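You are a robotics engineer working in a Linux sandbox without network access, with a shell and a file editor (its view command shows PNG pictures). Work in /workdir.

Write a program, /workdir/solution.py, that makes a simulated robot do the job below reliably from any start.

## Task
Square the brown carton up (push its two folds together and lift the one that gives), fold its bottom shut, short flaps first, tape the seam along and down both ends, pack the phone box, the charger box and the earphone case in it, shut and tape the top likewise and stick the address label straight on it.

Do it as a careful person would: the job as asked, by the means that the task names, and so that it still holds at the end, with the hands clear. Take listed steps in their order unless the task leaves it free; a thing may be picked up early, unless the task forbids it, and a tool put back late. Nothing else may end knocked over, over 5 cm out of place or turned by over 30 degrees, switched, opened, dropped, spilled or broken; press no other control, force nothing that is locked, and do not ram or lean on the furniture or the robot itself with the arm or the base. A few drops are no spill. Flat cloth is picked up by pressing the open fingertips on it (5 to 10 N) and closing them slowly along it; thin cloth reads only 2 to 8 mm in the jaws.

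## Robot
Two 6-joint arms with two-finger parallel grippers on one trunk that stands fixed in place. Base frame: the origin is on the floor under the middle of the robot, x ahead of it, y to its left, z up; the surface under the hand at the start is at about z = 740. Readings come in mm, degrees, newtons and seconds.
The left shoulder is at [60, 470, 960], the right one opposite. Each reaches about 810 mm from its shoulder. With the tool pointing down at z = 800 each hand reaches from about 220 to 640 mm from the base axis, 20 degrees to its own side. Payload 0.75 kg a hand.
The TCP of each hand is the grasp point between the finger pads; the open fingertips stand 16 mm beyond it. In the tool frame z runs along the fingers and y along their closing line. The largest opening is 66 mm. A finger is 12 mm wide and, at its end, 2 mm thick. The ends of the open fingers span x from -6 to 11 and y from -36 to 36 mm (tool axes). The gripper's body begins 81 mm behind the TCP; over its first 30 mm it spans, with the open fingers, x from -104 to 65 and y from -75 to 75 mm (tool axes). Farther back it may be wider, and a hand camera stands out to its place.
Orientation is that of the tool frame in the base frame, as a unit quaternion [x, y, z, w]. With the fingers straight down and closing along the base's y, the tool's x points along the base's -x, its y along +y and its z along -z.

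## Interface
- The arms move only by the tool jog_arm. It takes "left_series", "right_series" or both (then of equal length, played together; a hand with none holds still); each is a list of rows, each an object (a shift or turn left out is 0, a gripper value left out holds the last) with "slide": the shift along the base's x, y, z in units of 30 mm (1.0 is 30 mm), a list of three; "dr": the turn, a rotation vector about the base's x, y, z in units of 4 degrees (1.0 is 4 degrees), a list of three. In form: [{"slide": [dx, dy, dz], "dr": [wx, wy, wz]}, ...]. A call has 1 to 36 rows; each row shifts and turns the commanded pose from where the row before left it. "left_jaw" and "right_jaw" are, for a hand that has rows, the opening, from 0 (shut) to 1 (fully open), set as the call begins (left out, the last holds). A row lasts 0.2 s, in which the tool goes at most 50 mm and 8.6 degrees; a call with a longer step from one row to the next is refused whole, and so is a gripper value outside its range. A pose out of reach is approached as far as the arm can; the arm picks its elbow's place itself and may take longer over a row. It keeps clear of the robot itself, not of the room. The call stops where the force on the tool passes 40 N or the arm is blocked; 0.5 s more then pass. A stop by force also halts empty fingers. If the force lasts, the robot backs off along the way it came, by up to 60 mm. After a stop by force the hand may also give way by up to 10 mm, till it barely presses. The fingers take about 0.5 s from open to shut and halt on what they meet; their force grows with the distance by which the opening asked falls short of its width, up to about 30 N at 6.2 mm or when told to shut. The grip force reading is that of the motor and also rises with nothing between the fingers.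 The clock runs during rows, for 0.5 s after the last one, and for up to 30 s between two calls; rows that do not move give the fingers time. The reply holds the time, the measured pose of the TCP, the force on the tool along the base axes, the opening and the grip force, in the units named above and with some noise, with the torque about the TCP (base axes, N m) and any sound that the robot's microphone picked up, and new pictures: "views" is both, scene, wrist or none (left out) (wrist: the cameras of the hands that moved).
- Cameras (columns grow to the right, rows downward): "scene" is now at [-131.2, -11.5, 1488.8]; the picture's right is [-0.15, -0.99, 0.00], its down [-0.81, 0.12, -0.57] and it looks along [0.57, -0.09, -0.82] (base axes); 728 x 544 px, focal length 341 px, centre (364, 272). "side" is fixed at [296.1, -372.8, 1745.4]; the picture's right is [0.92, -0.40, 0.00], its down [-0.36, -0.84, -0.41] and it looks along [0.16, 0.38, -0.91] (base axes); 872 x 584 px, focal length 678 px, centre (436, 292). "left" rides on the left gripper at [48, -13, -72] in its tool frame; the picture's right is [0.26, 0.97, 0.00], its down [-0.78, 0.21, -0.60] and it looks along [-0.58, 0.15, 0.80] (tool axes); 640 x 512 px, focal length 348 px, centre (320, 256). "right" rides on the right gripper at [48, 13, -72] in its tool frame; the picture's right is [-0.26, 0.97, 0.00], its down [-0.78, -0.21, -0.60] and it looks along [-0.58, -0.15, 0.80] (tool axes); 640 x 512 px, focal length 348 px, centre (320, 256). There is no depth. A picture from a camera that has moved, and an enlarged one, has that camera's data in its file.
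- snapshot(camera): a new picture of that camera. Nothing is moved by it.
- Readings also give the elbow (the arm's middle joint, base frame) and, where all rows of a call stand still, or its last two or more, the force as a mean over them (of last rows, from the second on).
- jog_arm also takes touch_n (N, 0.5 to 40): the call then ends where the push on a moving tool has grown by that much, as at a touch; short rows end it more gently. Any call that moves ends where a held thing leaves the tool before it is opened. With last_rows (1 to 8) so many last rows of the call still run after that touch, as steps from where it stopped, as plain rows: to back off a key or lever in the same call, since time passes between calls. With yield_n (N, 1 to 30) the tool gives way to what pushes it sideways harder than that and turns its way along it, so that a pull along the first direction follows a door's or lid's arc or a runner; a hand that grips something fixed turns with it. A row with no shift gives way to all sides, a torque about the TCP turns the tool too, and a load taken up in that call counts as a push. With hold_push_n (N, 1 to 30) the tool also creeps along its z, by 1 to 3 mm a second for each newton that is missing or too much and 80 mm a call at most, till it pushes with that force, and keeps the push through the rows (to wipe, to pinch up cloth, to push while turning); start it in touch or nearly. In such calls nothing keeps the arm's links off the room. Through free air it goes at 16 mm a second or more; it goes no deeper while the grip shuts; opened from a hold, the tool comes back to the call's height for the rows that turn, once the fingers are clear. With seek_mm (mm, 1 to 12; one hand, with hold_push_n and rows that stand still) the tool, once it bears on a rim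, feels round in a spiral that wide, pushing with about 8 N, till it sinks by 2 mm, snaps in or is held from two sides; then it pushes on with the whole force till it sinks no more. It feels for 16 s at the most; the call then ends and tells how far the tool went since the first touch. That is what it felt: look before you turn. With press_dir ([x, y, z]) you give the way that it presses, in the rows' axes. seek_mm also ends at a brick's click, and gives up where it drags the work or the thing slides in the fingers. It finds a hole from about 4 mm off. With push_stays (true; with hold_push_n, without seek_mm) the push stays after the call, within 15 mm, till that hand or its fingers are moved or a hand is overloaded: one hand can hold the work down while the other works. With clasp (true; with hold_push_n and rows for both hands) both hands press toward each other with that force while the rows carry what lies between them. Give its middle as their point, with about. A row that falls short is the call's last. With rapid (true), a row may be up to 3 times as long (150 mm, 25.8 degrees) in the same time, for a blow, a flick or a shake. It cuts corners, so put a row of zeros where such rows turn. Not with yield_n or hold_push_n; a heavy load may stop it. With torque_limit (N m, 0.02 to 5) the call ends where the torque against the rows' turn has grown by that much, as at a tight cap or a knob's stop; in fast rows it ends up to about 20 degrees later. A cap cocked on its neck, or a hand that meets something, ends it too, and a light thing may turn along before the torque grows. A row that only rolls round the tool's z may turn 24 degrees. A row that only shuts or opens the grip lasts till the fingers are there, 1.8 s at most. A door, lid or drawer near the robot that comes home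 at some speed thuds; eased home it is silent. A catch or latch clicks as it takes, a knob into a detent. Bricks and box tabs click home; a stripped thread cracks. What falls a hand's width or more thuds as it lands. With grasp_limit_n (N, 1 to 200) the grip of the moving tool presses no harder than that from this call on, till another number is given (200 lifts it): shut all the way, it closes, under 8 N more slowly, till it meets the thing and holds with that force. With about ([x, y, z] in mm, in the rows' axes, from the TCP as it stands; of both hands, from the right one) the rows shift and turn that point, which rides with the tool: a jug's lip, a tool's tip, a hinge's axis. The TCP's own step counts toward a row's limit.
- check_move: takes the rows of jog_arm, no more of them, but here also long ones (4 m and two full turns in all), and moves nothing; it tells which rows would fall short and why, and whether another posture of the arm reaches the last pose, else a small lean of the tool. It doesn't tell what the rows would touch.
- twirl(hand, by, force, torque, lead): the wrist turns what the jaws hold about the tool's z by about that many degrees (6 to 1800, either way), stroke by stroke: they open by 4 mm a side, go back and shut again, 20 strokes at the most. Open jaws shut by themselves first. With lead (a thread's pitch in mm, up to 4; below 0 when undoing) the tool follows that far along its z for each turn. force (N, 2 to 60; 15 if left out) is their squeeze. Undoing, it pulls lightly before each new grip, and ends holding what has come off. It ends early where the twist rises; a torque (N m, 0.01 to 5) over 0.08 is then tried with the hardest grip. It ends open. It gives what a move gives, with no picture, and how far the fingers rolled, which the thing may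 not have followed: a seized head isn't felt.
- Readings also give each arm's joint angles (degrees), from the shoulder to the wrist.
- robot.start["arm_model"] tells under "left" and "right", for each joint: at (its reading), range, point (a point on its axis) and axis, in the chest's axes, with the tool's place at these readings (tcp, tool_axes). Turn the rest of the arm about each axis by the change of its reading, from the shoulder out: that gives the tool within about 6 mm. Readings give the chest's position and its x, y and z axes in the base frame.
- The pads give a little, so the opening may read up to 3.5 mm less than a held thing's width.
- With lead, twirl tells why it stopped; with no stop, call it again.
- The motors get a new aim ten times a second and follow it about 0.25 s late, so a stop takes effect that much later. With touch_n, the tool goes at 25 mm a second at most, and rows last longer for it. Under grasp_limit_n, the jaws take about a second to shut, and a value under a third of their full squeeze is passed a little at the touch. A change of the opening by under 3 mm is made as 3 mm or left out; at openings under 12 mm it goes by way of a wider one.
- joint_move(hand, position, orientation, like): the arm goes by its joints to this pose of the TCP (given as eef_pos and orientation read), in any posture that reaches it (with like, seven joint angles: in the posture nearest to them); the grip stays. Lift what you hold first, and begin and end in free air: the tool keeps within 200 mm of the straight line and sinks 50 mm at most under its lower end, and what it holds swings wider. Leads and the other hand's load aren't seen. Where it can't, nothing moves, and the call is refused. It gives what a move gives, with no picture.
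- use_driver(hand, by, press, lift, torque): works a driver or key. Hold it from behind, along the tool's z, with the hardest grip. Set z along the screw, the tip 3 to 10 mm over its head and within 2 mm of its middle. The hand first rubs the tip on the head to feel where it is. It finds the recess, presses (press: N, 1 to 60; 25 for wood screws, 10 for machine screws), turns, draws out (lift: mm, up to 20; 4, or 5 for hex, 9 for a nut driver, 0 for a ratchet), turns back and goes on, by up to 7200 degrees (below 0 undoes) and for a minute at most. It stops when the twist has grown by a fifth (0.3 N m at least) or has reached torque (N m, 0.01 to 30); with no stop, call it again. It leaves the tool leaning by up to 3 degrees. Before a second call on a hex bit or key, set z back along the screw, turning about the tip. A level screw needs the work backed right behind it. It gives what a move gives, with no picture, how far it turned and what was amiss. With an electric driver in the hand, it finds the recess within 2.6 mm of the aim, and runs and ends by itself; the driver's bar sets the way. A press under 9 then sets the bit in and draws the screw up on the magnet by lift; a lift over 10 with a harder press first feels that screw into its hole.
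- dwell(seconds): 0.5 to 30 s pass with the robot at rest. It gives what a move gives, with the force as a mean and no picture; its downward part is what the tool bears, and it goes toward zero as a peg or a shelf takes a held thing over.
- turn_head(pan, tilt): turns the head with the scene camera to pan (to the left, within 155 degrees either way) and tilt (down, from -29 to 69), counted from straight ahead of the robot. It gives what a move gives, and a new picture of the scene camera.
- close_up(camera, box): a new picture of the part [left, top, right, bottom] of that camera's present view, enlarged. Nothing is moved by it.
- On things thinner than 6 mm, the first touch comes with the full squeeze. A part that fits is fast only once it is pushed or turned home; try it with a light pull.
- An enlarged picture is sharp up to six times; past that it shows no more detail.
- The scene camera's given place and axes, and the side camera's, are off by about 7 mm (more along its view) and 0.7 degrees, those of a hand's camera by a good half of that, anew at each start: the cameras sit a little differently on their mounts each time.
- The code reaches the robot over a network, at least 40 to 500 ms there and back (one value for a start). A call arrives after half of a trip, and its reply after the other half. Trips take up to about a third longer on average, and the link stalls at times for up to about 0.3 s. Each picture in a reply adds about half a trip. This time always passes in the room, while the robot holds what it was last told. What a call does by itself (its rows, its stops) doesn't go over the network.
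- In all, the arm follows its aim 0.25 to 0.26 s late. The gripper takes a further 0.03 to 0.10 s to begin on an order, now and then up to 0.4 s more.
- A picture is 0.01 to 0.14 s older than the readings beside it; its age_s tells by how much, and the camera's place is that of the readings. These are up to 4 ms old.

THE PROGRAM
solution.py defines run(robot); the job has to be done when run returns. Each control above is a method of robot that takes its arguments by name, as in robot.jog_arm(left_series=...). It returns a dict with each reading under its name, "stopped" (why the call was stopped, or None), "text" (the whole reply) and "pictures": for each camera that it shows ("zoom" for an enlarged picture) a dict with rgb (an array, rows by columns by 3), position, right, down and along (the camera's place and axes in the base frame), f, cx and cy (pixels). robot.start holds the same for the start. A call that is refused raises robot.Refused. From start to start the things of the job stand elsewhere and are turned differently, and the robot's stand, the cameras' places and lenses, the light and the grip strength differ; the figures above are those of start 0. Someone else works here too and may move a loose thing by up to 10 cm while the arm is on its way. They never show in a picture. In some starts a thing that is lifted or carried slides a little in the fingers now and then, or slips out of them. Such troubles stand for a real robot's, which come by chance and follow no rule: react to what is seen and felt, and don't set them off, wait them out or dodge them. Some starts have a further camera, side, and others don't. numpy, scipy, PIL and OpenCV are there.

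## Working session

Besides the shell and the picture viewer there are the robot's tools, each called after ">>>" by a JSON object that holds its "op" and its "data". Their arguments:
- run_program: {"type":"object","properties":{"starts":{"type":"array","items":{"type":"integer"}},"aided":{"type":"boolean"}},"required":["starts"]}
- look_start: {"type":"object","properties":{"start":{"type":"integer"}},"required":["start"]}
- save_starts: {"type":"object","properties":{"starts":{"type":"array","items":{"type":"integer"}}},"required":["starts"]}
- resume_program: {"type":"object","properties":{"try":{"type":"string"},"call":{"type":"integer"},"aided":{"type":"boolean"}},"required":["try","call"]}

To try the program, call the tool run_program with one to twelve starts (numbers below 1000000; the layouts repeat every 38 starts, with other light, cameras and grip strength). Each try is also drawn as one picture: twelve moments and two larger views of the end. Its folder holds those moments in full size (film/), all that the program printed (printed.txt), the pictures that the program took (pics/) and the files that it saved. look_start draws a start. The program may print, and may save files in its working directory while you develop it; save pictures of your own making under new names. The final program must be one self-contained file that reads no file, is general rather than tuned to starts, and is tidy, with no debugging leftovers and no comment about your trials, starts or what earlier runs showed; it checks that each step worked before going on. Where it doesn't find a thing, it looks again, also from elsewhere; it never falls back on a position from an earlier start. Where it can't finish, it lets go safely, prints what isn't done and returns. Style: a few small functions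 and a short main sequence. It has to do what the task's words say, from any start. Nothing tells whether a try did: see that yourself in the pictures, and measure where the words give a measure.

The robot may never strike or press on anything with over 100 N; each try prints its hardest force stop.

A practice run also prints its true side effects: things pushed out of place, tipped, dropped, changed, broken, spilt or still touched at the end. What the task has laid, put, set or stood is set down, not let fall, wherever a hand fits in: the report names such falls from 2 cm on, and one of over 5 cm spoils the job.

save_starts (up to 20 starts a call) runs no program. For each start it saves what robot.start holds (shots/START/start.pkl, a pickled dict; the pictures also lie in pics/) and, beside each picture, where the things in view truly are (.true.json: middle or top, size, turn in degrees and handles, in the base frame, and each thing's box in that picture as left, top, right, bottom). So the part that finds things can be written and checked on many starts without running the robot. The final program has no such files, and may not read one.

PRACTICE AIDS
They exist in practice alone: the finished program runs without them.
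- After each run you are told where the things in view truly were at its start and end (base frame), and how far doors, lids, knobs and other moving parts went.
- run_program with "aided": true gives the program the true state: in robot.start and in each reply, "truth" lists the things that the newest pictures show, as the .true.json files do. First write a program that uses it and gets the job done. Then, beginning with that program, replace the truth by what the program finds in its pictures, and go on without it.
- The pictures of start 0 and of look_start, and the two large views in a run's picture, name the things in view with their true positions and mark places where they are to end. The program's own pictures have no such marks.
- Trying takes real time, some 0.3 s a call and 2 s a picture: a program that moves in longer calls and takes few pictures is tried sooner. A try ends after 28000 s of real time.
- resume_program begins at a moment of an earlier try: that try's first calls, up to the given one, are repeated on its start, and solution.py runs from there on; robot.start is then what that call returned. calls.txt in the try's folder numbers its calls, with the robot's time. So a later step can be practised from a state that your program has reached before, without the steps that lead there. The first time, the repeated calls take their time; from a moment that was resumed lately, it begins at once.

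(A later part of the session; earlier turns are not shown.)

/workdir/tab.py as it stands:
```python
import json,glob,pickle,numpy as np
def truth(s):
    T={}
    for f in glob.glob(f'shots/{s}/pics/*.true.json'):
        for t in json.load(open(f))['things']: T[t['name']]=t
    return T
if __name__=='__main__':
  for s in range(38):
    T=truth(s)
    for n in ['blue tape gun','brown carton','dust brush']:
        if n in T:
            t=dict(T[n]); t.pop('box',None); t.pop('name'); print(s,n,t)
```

>>> {"op": "resume_program", "data": {"try": "runs/023_start25", "call": 9, "aided": true}}

```text
start 25: the program ran to its end; ended at 22 s after 3 calls; force stops 1, the hardest at 40 N; side effects: none; picture: runs/025_start25/film.png
truly, at the start (base frame, mm): brown carton middle [430.0, -145.0, 742.0], turned -90.0 degrees; phone box middle [320.0, 80.0, 757.0], turned -88.0 degrees; brown carton inside top [388.0, -145.0, 818.0], turned -90.0 degrees; charger box middle [396.0, 152.0, 757.0], turned 4.0 degrees; earphone case middle [604.0, -40.0, 752.0], turned -114.0 degrees; address label middle [585.0, 80.0, 815.0], turned -90.0 degrees; brown carton back wall middle [430.0, -295.0, 751.0], turned to 178.0 degrees (shut 90.0, open 0.0); brown carton back top flap middle [516.0, -295.0, 751.0], turned to 0.0 degrees (shut 90.0, open 0.0); brown carton back bottom flap middle [344.0, -295.0, 751.0], turned to 0.0 degrees (shut 90.0, open 0.0); brown carton front top flap middle [516.0, -145.0, 742.0], turned to 0.0 degrees (shut 90.0, open 0.0); brown carton left wall middle [430.0, -110.0, 748.0], turned to 2.0 degrees (shut 90.0, open 0.0); brown carton left top flap middle [512.0, -110.0, 748.0], turned to 0.0 degrees (shut 90.0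, open 0.0); brown carton front bottom flap middle [344.0, -145.0, 742.0], turned to 0.0 degrees (shut 90.0, open 0.0); brown carton left bottom flap middle [348.0, -110.0, 748.0], turned to 0.0 degrees (shut 90.0, open 0.0); blue tape gun middle [464.0, -543.0, 769.0], turned 5.0 degrees; yellow test lead middle [325.0, 336.0, 743.0]
truly, at the end (base frame, mm): brown carton middle [390.0, -149.0, 742.0], turned -90.0 degrees; phone box middle [320.0, 80.0, 757.0], turned -88.0 degrees; brown carton inside top [348.0, -148.0, 818.0], turned -90.0 degrees; charger box middle [396.0, 152.0, 757.0], turned 4.0 degrees; earphone case middle [604.0, -40.0, 752.0], turned -114.0 degrees; address label middle [585.0, 80.0, 815.0], turned -90.0 degrees; brown carton right wall middle [388.0, -334.0, 744.0], turned to 2.0 degrees (shut 90.0, open 0.0); brown carton left wall middle [390.0, -114.0, 748.0], turned to 2.0 degrees (shut 90.0, open 0.0); brown carton right top flap middle [471.0, -334.0, 744.0], turned to -0.0 degrees (shut 90.0, open 0.0); brown carton left bottom flap middle [308.0, -113.0, 748.0], turned to 0.0 degrees (shut 90.0, open 0.0); brown carton back wall middle [389.0, -299.0, 751.0], turned to 178.0 degrees (shut 90.0, open 0.0); brown carton left top flap middle [472.0, -114.0, 748.0], turned to 0.0 degrees (shut 90.0, open 0.0); blue tape gun middle [464.0, -543.0, 769.0], turned 5.0 degrees; brown carton back top flap middle [475.0, -299.0, 751.0], turned to 0.0 degrees (shut 90.0, open 0.0); brown carton front bottom flap middle [303.0, -148.0, 742.0], turned to 0.0 degrees (shut 90.0, open 0.0); brown carton back bottom flap middle [302.0, -298.0, 751.0], turned to 0.0 degrees (shut 90.0, open 0.0)
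truly, parts that move: brown carton back wall turns from 90 (shut) to 0 (open) degrees: 178 at the start, 178 to 178 on the way, 178 at the end; brown carton back top flap turns from 90 (shut) to 0 (open) degrees: 0 at the start, 0 to 0 on the way, 0 at the end; brown carton back bottom flap turns from 90 (shut) to 0 (open) degrees: 0 at the start, 0 to 0 on the way, 0 at the end; brown carton front top flap turns from 90 (shut) to 0 (open) degrees: 0 at the start, 0 to 0 on the way, 0 at the end; brown carton left wall turns from 90 (shut) to 0 (open) degrees: 2 at the start, 2 to 2 on the way, 2 at the end; brown carton left top flap turns from 90 (shut) to 0 (open) degrees: 0 at the start, 0 to 0 on the way, 0 at the end; brown carton front bottom flap turns from 90 (shut) to 0 (open) degrees: 0 at the start, 0 to 0 on the way, 0 at the end; brown carton left bottom flap turns from 90 (shut) to 0 (open) degrees: 0 at the start, 0 to 0 on the way, 0 at the end
STOP 12 stopped in row 3 (left hand): the force on the tool passed its limit at 40 N (the readings
[12]  L [390.3 -13.  757.8] e[0. 0. 0.] F[ 2.9 -3.9 -0.3] w0.0 R [ 395.1 -428.5  757. ] e[0. 0. 0.] F[-3.2  0.4  0.2] w52.8 
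[12]  ctn [390.0, -149.0, 742.0] -90.0 0 in [348.0, -148.0, 818.0] kw=178 lw=2 rw=2
Traceback (most recent call last):
  File "solution.py", line 174, in run
    try: main(b)
         ~~~~^^^
  File "solution.py", line 155, in main
    b.move(left=(b.cmd['left'][0]+(0,-22,0),None),right=(b.cmd['right'][0]+(0,22,0),None),v=8)
    ~~~~~~^^^^^^^^^^^^^^^^^^^^^^^^^^^^^^^^^^^^^^^^^^^^^^^^^^^^^^^^^^^^^^^^^^^^^^^^^^^^^^^^^^^^
  File "solution.py", line 100, in move
    if 'touch_n' not in k and 'torque_limit' not in k: s.show(); s.carton(); raise RuntimeError('stop')
                                                                             ^^^^^^^^^^^^^^^^^^^^^^^^^^
RuntimeError: stop
```

```bash
cd /workdir && ls && cat dev/lib.py
```

```text
__pycache__
camerr.py
dev
hd.sh
lay.py
mk.py
mk.sh
mont.py
ortho.py
pics
runs
shots
solution.py
start0
tab.py
tmp
z.sh
import numpy as np, json, math, time
import cv2
from scipy.spatial.transform import Rotation as Rot
np.set_printoptions(precision=1,suppress=True,linewidth=200)
A=lambda *x: np.array(x if len(x)>1 else x[0],float)
def unit(v): v=np.array(v,float); return v/np.linalg.norm(v)
def rot(axis,deg): return Rot.from_rotvec(unit(axis)*np.radians(deg)).as_matrix()
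def frame(z,y=None,x=None):
    z=unit(z)
    if y is not None:
        y=A(y); y=unit(y-z*(y@z)); x=np.cross(y,z)
    else:
        x=A(x); x=unit(x-z*(x@z)); y=np.cross(z,x)
    return np.c_[x,y,z]
DOWN=frame((0,0,-1),(0,1,0))
X,Y,Z=np.eye(3)
sind=lambda a: math.sin(math.radians(a)); cosd=lambda a: math.cos(math.radians(a))
def rvec(R): return np.degrees(Rot.from_matrix(R).as_rotvec())
def proj(p,P):
    d=np.array(P,float)-p['position']; w=d@p['along']
    return np.stack([p['cx']+p['f']*(d@p['right'])/w,p['cy']+p['f']*(d@p['down'])/w],-1)
def back(p,uv,z):
    uv=np.array(uv,float)
    d=p['along']+((uv[...,:1]-p['cx'])*p['right']+(uv[...,1:]-p['cy'])*p['down'])/p['f']
    return p['position']+d*((z-p['position'][2])/d[...,2:])
SIDE={'left':1,'right':-1}
LIM=np.array([[-175,175],[-104,70],[2,178],[-175,175],[-105,126],[-175,175]],float)
def ik(h,p,R):
    """list of joint solutions (deg) and reach margin"""
    s=SIDE[h]; M=np.diag([1,-s,1.]); p=M@A(p); R=M@R@M
    w=p-200*R[:,2]-A(60,-470,960)
    q1=math.atan2(w[1],w[0]); r=math.hypot(w[0],w[1]); d=math.hypot(r,w[2])
    a,c=305.9,300.
    if d>=a+c-0.5 or d<60: return [],a+c-d
    up=math.atan2(w[2],r)+math.acos((a*a+d*d-c*c)/(2*a*d))
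    fo=math.atan2(w[2]-a*math.sin(up),r-a*math.cos(up))
    q2=90-math.degrees(up)-11.31; q3=90-math.degrees(fo)-q2
    F=rot(Z,math.degrees(q1))@rot(Y,-math.degrees(fo))
    T=F.T@R@np.array([[0,0,-1.],[0,1,0],[1,0,0]]).T.T if False else F.T@np.c_[R[:,2],R[:,1],R[:,0]*1]@np.diag([1,1,-1.])
    out=[]
    q5=math.degrees(math.acos(np.clip(T[0,0],-1,1)))
    q4=math.degrees(math.atan2(T[1,0],-T[2,0])); q6=math.degrees(math.atan2(T[0,1],T[0,2]))
    wrap=lambda x:(x+180)%360-180
    for q in ((q4,q5,q6),(wrap(q4+180),-q5,wrap(q6+180))):
        out.append(A(math.degrees(q1),q2,q3,*q))
    return out,a+c-d
def margin(q): return min((q-LIM[:,0]).min(),(LIM[:,1]-q).min())
def lerp(a,b,t):
    return a[0]+(b[0]-a[0])*t, Rot.from_rotvec(np.radians(rvec(b[1]@a[1].T))*t).as_matrix()@a[1]
class Bot:
    def __init__(s,robot):
        s.robot=robot; s.r=robot.start; s.T={}; s.n=0; s.side=robot.start['pictures'].get('side'); s.scene=robot.start['pictures'].get('scene'); s.note(robot.start); s.cmd={}
        for h in SIDE: s.sync(h)
    def sync(s,h): s.cmd[h]=(s.pos(h),s.R(h))
    def note(s,r):
        if 'left_eef_pos' in r: s.r=r
        if r.get('truth'):
            for t in r['truth']: s.T[t['name'].replace('brown carton ','')]=t
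        return r
    def pos(s,h): return A(s.r[h+'_eef_pos'])
    def R(s,h): return Rot.from_quat(s.r[h+'_orientation']).as_matrix()
    def F(s,h): return A(s.r[h+'_wrist_force'])
    def q(s,h): return np.delete(A(s.r[h+'_joint angles']),2)
    def call(s,name,**k):
        if name!='jog_arm': s.snap()
        s.n+=1
        return s.note(getattr(s.robot,name)(**k))
    def show(s,tag='',hands=('left','right')):
        r=s.r
        print(f"[{s.n}] {tag}",*[f"{h[0].upper()} {s.pos(h)} e{s.pos(h)-s.cmd[h][0]} F{s.F(h)} w{r[h+'_width']}" for h in hands],'')
    def move(s,left=None,right=None,v=30,w=7,lj=None,rj=None,rest=0,**k):
        """left/right: a pose (p,R) or list of poses, equal counts; None in a pose keeps it"""
        paths={h:([P] if isinstance(P,tuple) else list(P)) for h,P in(('left',left),('right',right)) if P is not None}
        cur={h:s.cmd[h] for h in paths}; seq={h:[] for h in paths}
        for i in range(len(next(iter(paths.values())))):
            nxt={h:(cur[h][0] if paths[h][i][0] is None else A(paths[h][i][0]),cur[h][1] if paths[h][i][1] is None else paths[h][i][1]) for h in paths}
            n=max(1,*[math.ceil(max(np.linalg.norm(nxt[h][0]-cur[h][0])/v,np.linalg.norm(rvec(nxt[h][1]@cur[h][1].T))/w)-1e-6) for h in paths])
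            for h in paths: seq[h]+=[lerp(cur[h],nxt[h],(j+1)/n) for j in range(n)]
            cur=nxt
        for h in paths:
            seq[h]+=[cur[h]]*rest
            for P in seq[h]:
                qs,m=ik(h,*P)
                if not qs or max(margin(q) for q in qs)<0: print('UNREACH',h,P[0],round(m)); assert m>-8 and not qs; break
        N=len(next(iter(seq.values())))
        for i in range(0,N,36):
            a=dict(k); s.snap()
            for h in paths:
                rows=[]
                for P in seq[h][i:i+36]:
                    rows.append({'slide':((P[0]-s.cmd[h][0])/30).tolist(),'dr':(rvec(P[1]@s.cmd[h][1].T)/4).tolist()}); s.cmd[h]=P
                a[h+'_series']=rows
                j=lj if h=='left' else rj
                if j is not None: a[h+'_jaw']=j
            r=s.call('jog_arm',**a)
            if r['stopped'] or any(x in k for x in('hold_push_n','yield_n')):
                for h in paths: s.sync(h)
                if r['stopped']:
                    print('STOP',s.n,r['stopped'][:90])
                    if 'touch_n' not in k and 'torque_limit' not in k: s.show(); s.carton(); raise RuntimeError('stop')
                    break
        return r
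    def go(s,h,p=None,R=None,jaw=None,**k):
        if jaw is not None: k[h[0]+'j']=jaw
        return s.move(**{h:p if isinstance(p,list) else (p,R)},**k)
    def settle(s,left=None,right=None,tol=1.5,n=3,**k):
        goal={h:P for h,P in(('left',left),('right',right)) if P is not None}
        for i in range(n):
            fix={h:(s.cmd[h][0]+P[0]-s.pos(h),None) for h,P in goal.items() if np.linalg.norm(P[0]-s.pos(h))>tol}
            if not fix: break
            s.move(**fix,**k)
    def reach(s,left=None,right=None,**k):
        s.move(left=left,right=right,**k)
        last=lambda P: P[-1] if isinstance(P,list) else P
        s.settle(left=last(left),right=last(right))
    def by(s,h,d,**k): return s.go(h,s.cmd[h][0]+A(d),**k)
    def zoom(s,P,h,cam='scene'):
        p=s.side if cam=='side' else s.scene
        u,v=proj(p,P); h=h*p['f']/((A(P)-p['position'])@p['along']); H,W=2*p['cy'],2*p['cx']
        return s.call('close_up',camera=cam,box=[int(max(0,u-h)),int(max(0,v-h*.7)),int(min(W,u+h)),int(min(H,v+h*.7))])['pictures']['zoom']
    def head(s,pan=-10,tilt=50):
        s.scene=s.call('turn_head',pan=pan,tilt=tilt)['pictures']['scene']
    def carton(s,tag=''):
        T=s.T; c=T.get('brown carton',{})
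        print(f'[{s.n}]',tag,'ctn',c.get('centre'),c.get('yaw'),c.get('tilt'),'in',T.get('inside',{}).get('top'),' '.join(f"{''.join(w[0] if w!='back' else 'k' for w in k.split())}={t['now']:.0f}" for k,t in sorted(T.items()) if abs(t.get('now',0))>=0.5))
def tipto(tip,R): return (A(tip)-16*R[:,2],R)
def hug(C,ax,f,D,e,up=(1,1),roll=(0,0)):
    """poses of both hands clasping along ax (right->left); f fingertip line; e tilt; up: +1 mount on the high side"""
    out={}; ax=unit(ax)
    for h,s,u,ee,ro in(('left',1,up[0],e[0],roll[0]),('right',-1,up[1],e[1],roll[1])):
        n=np.cross(ax,rot(ax,ro)@unit(f))
        z=-s*ax*cosd(ee)+n*sind(ee); R=frame(z,x=u*(n*cosd(ee)+s*ax*sind(ee)))
        out[h]=tipto(A(C)+s*ax*D,R)
    return out
def both(L): return {h:[P[h] for P in L] for h in SIDE}
```

```bash
cd /workdir && cat dev/c.py dev/e10.py dev/e11.py mk.py z.sh hd.sh
```

```text
def flat_pose(b):
    w=b.T['back wall']; ax=A(w['axis']); yaw=math.degrees(math.atan2(ax[1],ax[0]))+90; u=rot(Z,yaw)@X
    return A(w['centre'])-u*75,yaw
def wall(b,side,s,th=None):
    c=A(b.T['brown carton']['centre']); th=b.T['left wall']['now'] if th is None else th
    return c+(0,side*112-s*cosd(th),s*sind(th))
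def fork(P,t,which):
    R=frame((0,sind(t),-cosd(t)),y=(0,cosd(t),sind(t))); return (A(P)-16*R[:,2]-which*33*R[:,1],R)
def flat_pose(b):
    w=b.T['back wall']; ax=A(w['axis']); yaw=math.degrees(math.atan2(ax[1],ax[0]))+90; u=rot(Z,yaw)@X
    return A(w['centre'])-u*75,yaw
def wall(b,side,s,th=None):
    c=A(b.T['brown carton']['centre']); th=b.T['left wall']['now'] if th is None else th
    return c+(0,side*112-s*cosd(th),s*sind(th))
def fork(P,t,which):
    R=frame((0,sind(t),-cosd(t)),y=(0,cosd(t),sind(t))); return (A(P)-16*R[:,2]-which*33*R[:,1],R)
def main(b):
    RL=frame((0,-1,-1.1),x=(0,1,-1)); RR=frame((0,0.5,-1),x=(0,-1,0))
    c,yaw=flat_pose(b)
    def pair(c,dz): return dict(left=tipto(c+(0,150,dz),RL),right=tipto(c+(0,-130,dz),RR))
    b.move(**pair(c,100),lj=0.8,rj=0.8); b.head(-10,50)
    b.reach(**pair(c,20)); b.move(**pair(c,-4),v=8)
    b.move(**pair(c+(-55,-10,0),-2),v=8)
    b.move(**pair(c+(-40,-10,0),40),v=20)
    c,yaw=flat_pose(b); print(c,yaw); c[2]=740
    tip=lambda P,R,k:(A(P)-16*R[:,2]-k*27*R[:,1],R)
    R1=RR@rot(Z,-45); R2=rot(Z,45)@RR@rot(X,-10)
    b.move(left=tipto(c+(0,205,60),RL),right=tip(c+(-10,-207,60),R1,1))
    b.move(left=tipto(c+(0,205,2),RL),right=tip(c+(-10,-207,-4),R1,1),v=10); b.show('down')
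    b.move(left=(b.cmd['left'][0]+(0,-30,0),None),right=(b.cmd['right'][0]+(0,26,0),None),v=4,rest=1); b.show('squeeze')
    p0=b.pos('right')+16*R1[:,2]+27*R1[:,1]; p0[0]=c[0]-10
    def arc(a):
        r=152-np.interp(a,(0,30,60),(16,16,8)); return p0+(0,152-r*cosd(a),r*sind(a))
    for a0 in (0,30,60):
        b.go('right',[tip(arc(a),R1,1) for a in range(a0+5,a0+31,5)],v=12); b.carton(str(a0+30))
    b.show()
    Pa=arc(90)+(0,-50,0)
    b.move(left=(b.cmd['left'][0]+(0,-45,6),None),right=tip(Pa,R1,1),v=10); b.carton('slid')
    U=Pa-54*R2[:,1]; U[2]=Pa[2]+2
    b.go('right',*tip(U,R2,-1),w=4); b.carton('roof'); b.show(); b.zoom(Pa,60)
    b.move(left=[(b.cmd['left'][0]+(0,50,10),None),(b.cmd['left'][0]+(0,150,100),None)],v=25); b.carton('left off')
    arc=lambda a,dz=0:tip(U+(0,-153*cosd(a),153*(sind(a)-1)+dz),R2,-1)
    b.go('right',[arc(a) for a in range(95,131,5)],v=10); b.carton('bent'); b.show()
    b.go('right',[arc(a,4) for a in range(130,89,-5)],v=10); b.carton('back')
    b.by('right',(0,0,60),v=10); b.carton('free')
    th=b.T['left wall']['now']; C=(wall(b,1,105)+wall(b,-1,105))/2; assert abs(th-90)<20
    H=lambda C,a,D:hug(C,Y,rot(Y,a)@X,D,(25-a/4,0),roll=(0,-90))
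    P=H(C,0,150)
    b.move(left=[(None,None),P['left']],right=[(b.cmd['right'][0]+(0,-110,0),None),P['right']],v=25,rj=1); b.carton('pre')
    b.reach(**H(C,0,130)); b.carton(); D=100
    b.move(**H(C,0,D),v=4,rest=2); b.show(str(D)); b.carton()
    b.move(**H(C+(0,0,90),0,D),v=10,rest=1); b.show('lift'); b.carton()
    C2=A(430,-170,910)
    b.move(**both([H(C+(0,0,90)+(C2-C-(0,0,90))*a/90,a,D) for a in range(10,91,10)]),w=5,rest=1); b.show('rolled'); b.carton()
    b.zoom(C2,250)
    b.move(**H((430,-170,862),90,D),v=6,rest=1); b.show('down'); b.carton()
    b.move(**H((430,-170,866),90,150),v=6,rest=1); b.carton('free')
    b.zoom(C2,250);b.zoom(C2,250,'side')
def main(b):
    tip=lambda P,R,k:(A(P)-16*R[:,2]-k*27*R[:,1],R)
    for tl,tr,ro in ((33,30,0),(33,30,25),(33,30,45),(25,30,25),(33,15,0),(33,30,25)):
        c,yaw=flat_pose(b); c[2]=740
        RL=frame((0,-sind(tl),-cosd(tl)),x=(-1,0,0)); RR=frame((0,sind(tr),-cosd(tr)),x=(0,-1,-1))@rot(Z,-ro)
        pr=c+(-20 if ro==0 else 0,-207,0)
        b.move(left=tipto(c+(0,205,40),RL),right=tip(pr+(0,0,40),RR,1),lj=0)
        b.move(left=tipto(c+(0,205,-1),RL),right=tip(pr+(0,0,-2),RR,1),v=15)
        zs=A(b.pos('left')[2],b.pos('right')[2])
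        b.move(left=(b.cmd['left'][0]+(0,-22,0),None),right=(b.cmd['right'][0]+(0,22,0),None),v=8)
        out=[]
        for i in range(9):
            b.move(left=(b.cmd['left'][0]+(0,-2,0),None),right=(b.cmd['right'][0]+(0,4,12 if i<5 else 6),None),v=6)
            th=b.T['left wall']['now']; out.append(f"{-b.F('right')[1]:.0f}N/{b.T['brown carton']['tilt']}/{th:.0f}")
            if th>8 or np.linalg.norm(b.F('left'))>32: break
        print(tl,tr,ro,zs,*out); b.show()
        b.by('right',(0,-22,-min(i+1,5)*10),v=10)
        b.move(left=(b.cmd['left'][0]+(0,40,20),None),right=(b.cmd['right'][0]+(0,-50,10),None),v=20); b.carton()
#!/usr/bin/env python3
# mk.py [run:call] files...
import sys,pickle,base64,glob,py_compile,os
os.chdir('/workdir'); a=sys.argv[1:]; st=''
if ':' in a[0]:
    r,c=a.pop(0).split(':'); d=glob.glob(f'runs/{int(r):03d}_*')[0]
    log=pickle.load(open(d+'/state.pkl','rb')); c=int(c) if c else max(log)
    st=base64.b64encode(log[c]).decode(); print(d,c)
open('solution.py','w').write(''.join(open(f).read()+'\n' for f in a)+f'STATE={st!r}\n'+open('dev/wrap.py').read())
py_compile.compile('solution.py',doraise=True)
#!/bin/bash
# z.sh cols scale [regex] [skip]: montage of the last run's pictures
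cd /workdir; d=${RUN:-$(ls -d runs/* | tail -1)}
python3 mont.py tmp/a.png $1 $2 $(ls $d/pics/*.png | grep -E "${3:-zoom}" | grep -v /000_ | tail -n ${4:-100})
#!/bin/bash
# the part of printed.txt that the tool reply cuts off
f=$(ls -d /workdir/runs/* | tail -1)/printed.txt; n=$(wc -c < $f); [ $n -gt 2900 ] && head -c $((n-2850)) $f; echo
```

View /workdir/start0/pics/000_scene.png

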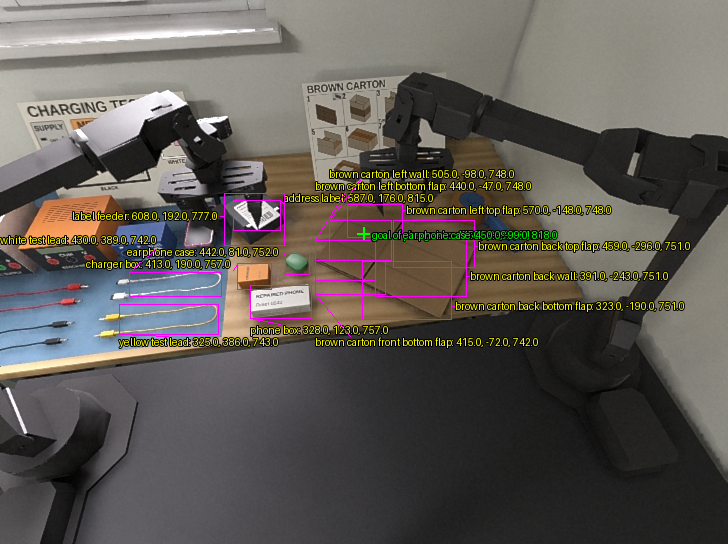

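View /workdir/tmp/lay0.png

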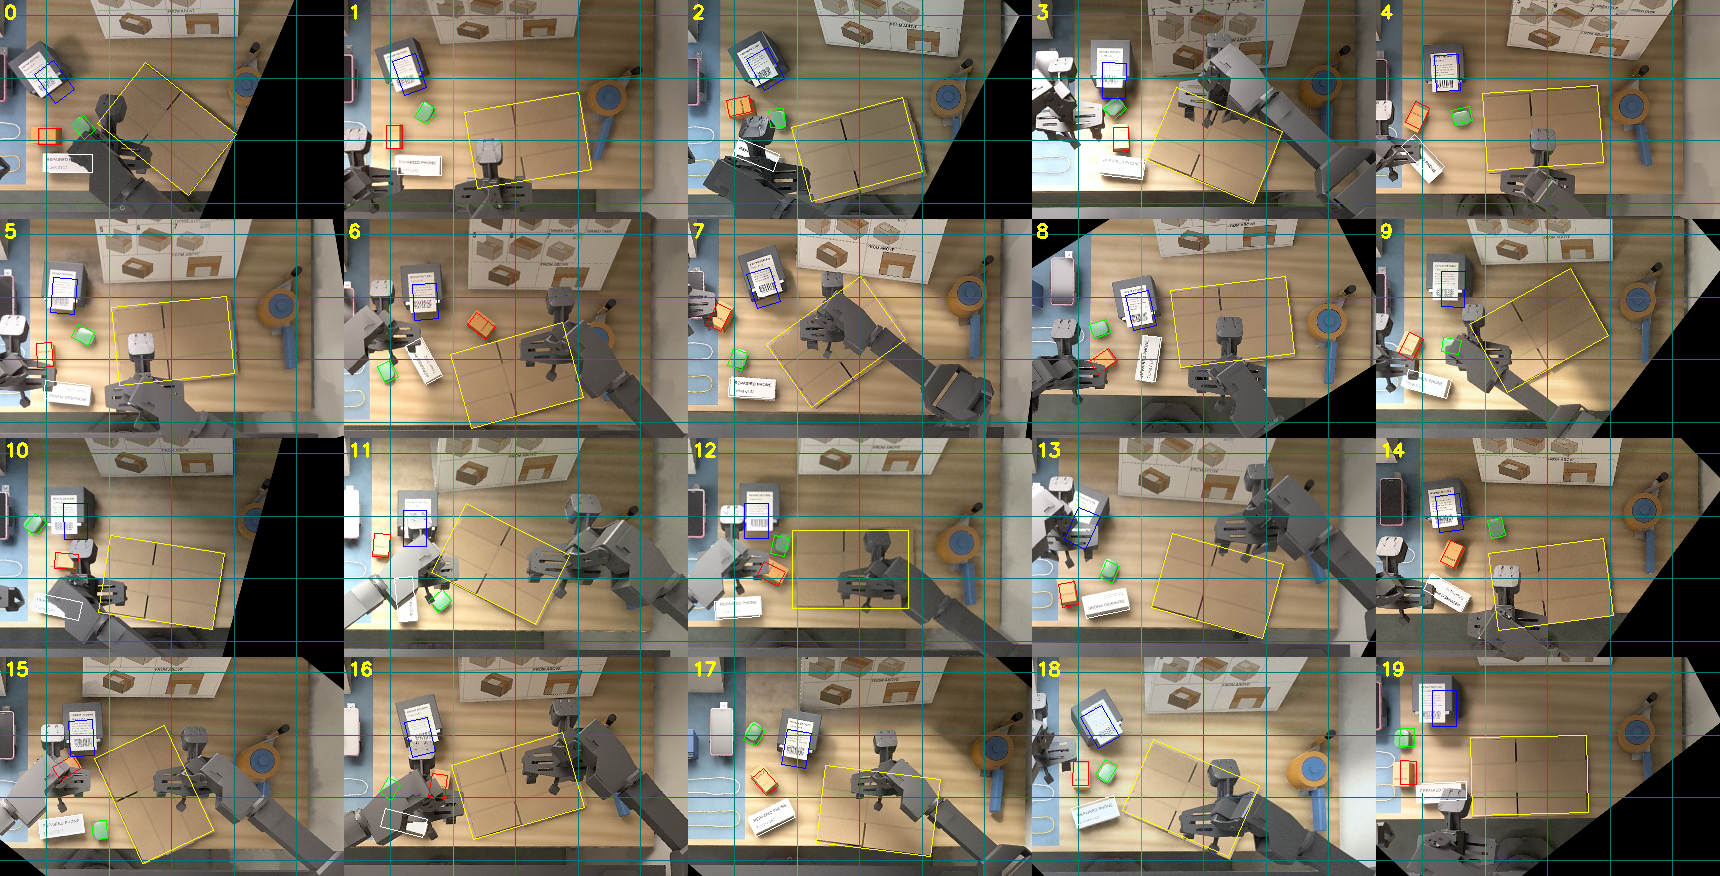

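```bash
cd /workdir && cat dev/g.py dev/wrap.py dev/e4.py; python3 -c "
import json
d=json.load(open('shots/25/pics/000_scene.true.json'))
for t in (d if isinstance(d,list) else d['things']): print(t)
"; cat lay.py | head -50
```

```text
def gun(b,tag=''):
    t=b.T['blue tape gun']; R=b.R('right'); p=b.pos('right')
    print(f'[{b.n}]',tag,'gun',t['centre'],t['yaw'],t['tilt'],'in tool: c',R.T@(A(t['centre'])-p),'h',R.T@(A(t['handles'][0])-p),'F',b.F('right'),'T',b.r['right_wrist_torque'],'w',b.r['right_width'],b.r['right_grip_force'],'e',p-b.cmd['right'][0])
from scipy.optimize import least_squares
G_HANDLE=A(-93.8,-16.9,0); G_ROLLER=A(141.5,-50.5,0)
def true_gun(b,G0):
    t=b.T['blue tape gun']; c=A(t['centre']); h=A(t['handles'][0])
    def res(w):
        G=Rot.from_rotvec(w).as_matrix()@G0; hz=math.hypot(G[0,0],G[1,0])
        dy=(math.degrees(math.atan2(G[1,0],G[0,0]))-t['yaw']+180)%360-180
        return np.r_[c+G@G_HANDLE-h,2*(math.degrees(math.acos(np.clip(G[2,2],-1,1)))-t['tilt']),2*hz*dy,w*10]
    G=Rot.from_rotvec(least_squares(res,np.zeros(3)).x).as_matrix()@G0
    return c+G@G_ROLLER,G
def gun_frame(t,alpha):
    """travel t, handle leaning forward by alpha from upright"""
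    t=unit(t); u=-Z*cosd(alpha)-t*sind(alpha); w=np.cross(Z,t)
    return np.c_[u,np.cross(w,u),w]
def grip_from_truth(b,G0=None):
    R=b.R('right'); p=b.pos('right')
    r,G=true_gun(b,R@b.grip[1] if G0 is None else G0)
    b.grip=(R.T@(r-p),R.T@G); return r,G
def gun_pose(b,r,G):
    R=G@b.grip[1].T; return (A(r)-R@b.grip[0],R)
def gshow(b,tag=''):
    R=b.R('right'); p=b.pos('right'); r,G=true_gun(b,R@b.grip[1])
    print(f'[{b.n}]',tag,'roller',r,'dev',r-p-R@b.grip[0],rvec(G@(R@b.grip[1]).T),'F',b.F('right'),'T',b.r['right_wrist_torque'],'e',p-b.cmd['right'][0],'w',b.r['right_width'], [l for l in b.r['text'].split('\n') if 'sound' in l or 'heard' in l] or '')
import pickle,base64,traceback
def run(robot):
    b=Bot(robot); log={}
    if STATE:
        st=pickle.loads(base64.b64decode(STATE)); b.__dict__.update(st)
    def snap():
        log[b.n]=pickle.dumps({a:({k:x for k,x in v.items() if k!='rgb'} if a in('scene','side') else v) for a,v in b.__dict__.items() if a not in('robot','r','snap')})
    b.snap=snap
    try: main(b)
    except Exception: traceback.print_exc(file=__import__('sys').stdout)
    snap()
    pickle.dump(log,open('state.pkl','wb'))
def gun(b,tag=''):
    t=b.T['blue tape gun']; R=b.R('right'); p=b.pos('right')
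    print(f'[{b.n}]',tag,'gun',t['centre'],t['yaw'],t['tilt'],'in tool: c',R.T@(A(t['centre'])-p),'h',R.T@(A(t['handles'][0])-p),'F',b.F('right'),'T',b.r['right_wrist_torque'],'w',b.r['right_width'],b.r['right_grip_force'],'e',p-b.cmd['right'][0])
def main(b):
    b.head(-25,45)
    t=b.T['blue tape gun']; u=rot(Z,t['yaw'])@X; v=np.cross(Z,u); a=30
    R=frame(-Z*cosd(a)+u*sind(a),y=v); P=A(t['handles'][0])+u*35-Z*3
    b.go('left',(300,300,1050),DOWN)
    b.go('right',P-R[:,2]*120,R,jaw=1); b.call('snapshot',camera='right')
    b.reach(right=(P,R),v=15); gun(b,'open'); b.call('snapshot',camera='right')
    b.by('right',(0,0,0),jaw=0,rest=5); gun(b,'shut'); b.call('snapshot',camera='right')
    b.by('right',(0,0,60),v=8,rest=2); gun(b,'lift'); b.call('snapshot',camera='right')
    b.zoom((464,-543,820),200)
    b.by('right',(0,100,150),v=15,rest=2); gun(b,'lift')
    G=np.c_[u,v,Z]; Rg=G.T@R
    G2=np.c_[-Z,X,np.cross(-Z,X)]
    b.go('right',(520,-330,1020),G2@Rg,v=15,w=5,rest=2); gun(b,'up'); b.call('snapshot',camera='right')
    b.zoom((500,-330,900),260); b.zoom((500,-330,900),260,'side')
    print(b.q('right'))
{'name': 'brown carton', 'centre': [430.0, -145.0, 742.0], 'size': [220.0, 96.0, 4.0], 'yaw': -90.0, 'tilt': 0, 'foot_top_z': [740.0, 743.0]}
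{'name': 'phone box', 'centre': [320.0, 80.0, 757.0], 'size': [140.0, 58.0, 34.0], 'yaw': -88.0, 'tilt': 0, 'foot_top_z': [740.0, 774.0], 'box': [242, 234, 299, 272]}
{'name': 'brown carton inside', 'top': [388.0, -145.0, 818.0], 'size': [208.0, 138.0], 'yaw': -90.0}
{'name': 'charger box', 'centre': [396.0, 152.0, 757.0], 'size': [50.0, 75.0, 34.0], 'yaw': 4.0, 'tilt': 0, 'foot_top_z': [740.0, 774.0], 'box': [224, 225, 257, 254]}
{'name': 'earphone case', 'centre': [604.0, -40.0, 752.0], 'size': [46.0, 58.0, 24.0], 'yaw': -114.0, 'tilt': 0, 'foot_top_z': [740.0, 764.0], 'box': [278, 164, 294, 181]}
{'name': 'address label', 'centre': [585.0, 80.0, 815.0], 'size': [76.0, 114.0, 0.0], 'yaw': -90.0, 'tilt': 0, 'foot_top_z': [814.0, 816.0], 'box': [230, 156, 261, 190]}
{'name': 'brown carton back wall', 'centre': [430.0, -295.0, 751.0], 'moves': 'turns', 'axis': [-1.0, 0.0, 0.0], 'pivot': [430.0, -405.0, 749.0], 'now': 178.0, 'shut_open': [90.0, 0.0], 'box': [340, 168, 415, 210]}
{'name': 'brown carton back top flap', 'centre': [516.0, -295.0, 751.0], 'handles': [[546.0, -295.0, 751.0]], 'moves': 'turns', 'axis': [0.0, 1.0, 0.0], 'pivot': [478.0, -295.0, 751.0], 'now': 0.0, 'shut_open': [90.0, 0.0], 'box': [333, 153, 401, 187]}
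{'name': 'brown carton back bottom flap', 'centre': [344.0, -295.0, 751.0], 'handles': [[314.0, -331.0, 751.0]], 'moves': 'turns', 'axis': [0.0, -1.0, 0.0], 'pivot': [382.0, -295.0, 751.0], 'now': 0.0, 'shut_open': [90.0, 0.0], 'box': [352, 189, 424, 229]}
{'name': 'brown carton front top flap', 'centre': [516.0, -145.0, 742.0], 'handles': [[546.0, -145.0, 742.0]], 'moves': 'turns', 'axis': [0.0, -1.0, 0.0], 'pivot': [478.0, -145.0, 742.0], 'now': 0.0, 'shut_open': [90.0, 0.0]}
{'name': 'brown carton left wall', 'centre': [430.0, -110.0, 748.0], 'moves': 'turns', 'axis': [-1.0, 0.0, 0.0], 'pivot': [430.0, -185.0, 749.0], 'now': 2.0, 'shut_open': [90.0, 0.0], 'box': [296, 188, 350, 225]}
{'name': 'brown carton left top flap', 'centre': [512.0, -110.0, 748.0], 'handles': [[542.0, -110.0, 748.0]], 'moves': 'turns', 'axis': [0.0, 1.0, -0.03], 'pivot': [474.0, -110.0, 748.0], 'now': 0.0, 'shut_open': [90.0, 0.0], 'box': [291, 172, 339, 202]}
{'name': 'brown carton front bottom flap', 'centre': [344.0, -145.0, 742.0], 'handles': [[314.0, -109.0, 742.0]], 'moves': 'turns', 'axis': [0.0, 1.0, 0.0], 'pivot': [382.0, -145.0, 742.0], 'now': 0.0, 'shut_open': [90.0, 0.0], 'box': [313, 211, 380, 246]}
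{'name': 'brown carton left bottom flap', 'centre': [348.0, -110.0, 748.0], 'handles': [[318.0, -134.0, 749.0]], 'moves': 'turns', 'axis': [0.0, -1.0, 0.03], 'pivot': [386.0, -110.0, 748.0], 'now': 0.0, 'shut_open': [90.0, 0.0], 'box': [305, 209, 358, 245]}
{'name': 'blue tape gun', 'centre': [464.0, -543.0, 769.0], 'size': [307.0, 125.0, 58.0], 'yaw': 5.0, 'tilt': 0, 'foot_top_z': [740.0, 798.0], 'handles': [[372.0, -568.0, 769.0]], 'box': [416, 116, 477, 189]}
{'name': 'yellow test lead', 'centre': [325.0, 336.0, 743.0], 'corners': [[303.0, 452.0, 746.0], [308.0, 240.0, 742.0], [344.0, 238.0, 742.0], [347.0, 452.0, 746.0]], 'top_z': 746.0, 'box': [136, 265, 220, 305]}
exec(open('/workdir/dev/lib.py').read())
from tab import truth
from ortho import ortho
import pickle,sys
from PIL import Image
S=3.2
def px(P): return (int((350-P[1])/S),int((850-P[0])/S))
def rect(im,c,yaw,a,b,col):
    R=rot(Z,yaw)[:2,:2]; pts=np.array([px(A(c[:2])+R@A(i*a/2,j*b/2)) for i,j in((1,1),(1,-1),(-1,-1),(-1,1))]); cv2.polylines(im,[pts],True,col,1)
ims=[]
for s in map(int,sys.argv[1:]):
    T=truth(s); d=pickle.load(open(f'shots/{s}/start.pkl','rb')); im=ortho(d['pictures']['side'],s=S)
    im=np.clip(255*(im/255.)**0.7,0,255).astype(np.uint8)
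    for x in range(200,850,200): cv2.line(im,px((x,350)),px((x,-750)),(0,120,120),1)
    for y in range(-600,350,200): cv2.line(im,px((850,y)),px((150,y)),(0,200,200) if y==0 else (0,120,120),1)
    w=T['brown carton back wall']; ax=A(w['axis']); yaw=math.degrees(math.atan2(ax[1],ax[0]))+90; u=rot(Z,yaw)@X
    rect(im,A(w['centre'])-u*75,yaw,370,248,(255,255,0))
    for n,col in(('phone box',(255,255,255)),('charger box',(255,0,0)),('earphone case',(0,255,0)),('address label',(0,0,255))):
        t=T[n]; rect(im,t['centre'],t['yaw'],*t['size'][:2],col)
    cv2.putText(im,str(s),(4,18),0,0.6,(255,255,0),2); ims.append(im)
while len(ims)%5: ims.append(ims[0]*0)
Image.fromarray(np.vstack([np.hstack(ims[i:i+5]) for i in range(0,len(ims),5)])).save('tmp/a.png')
```

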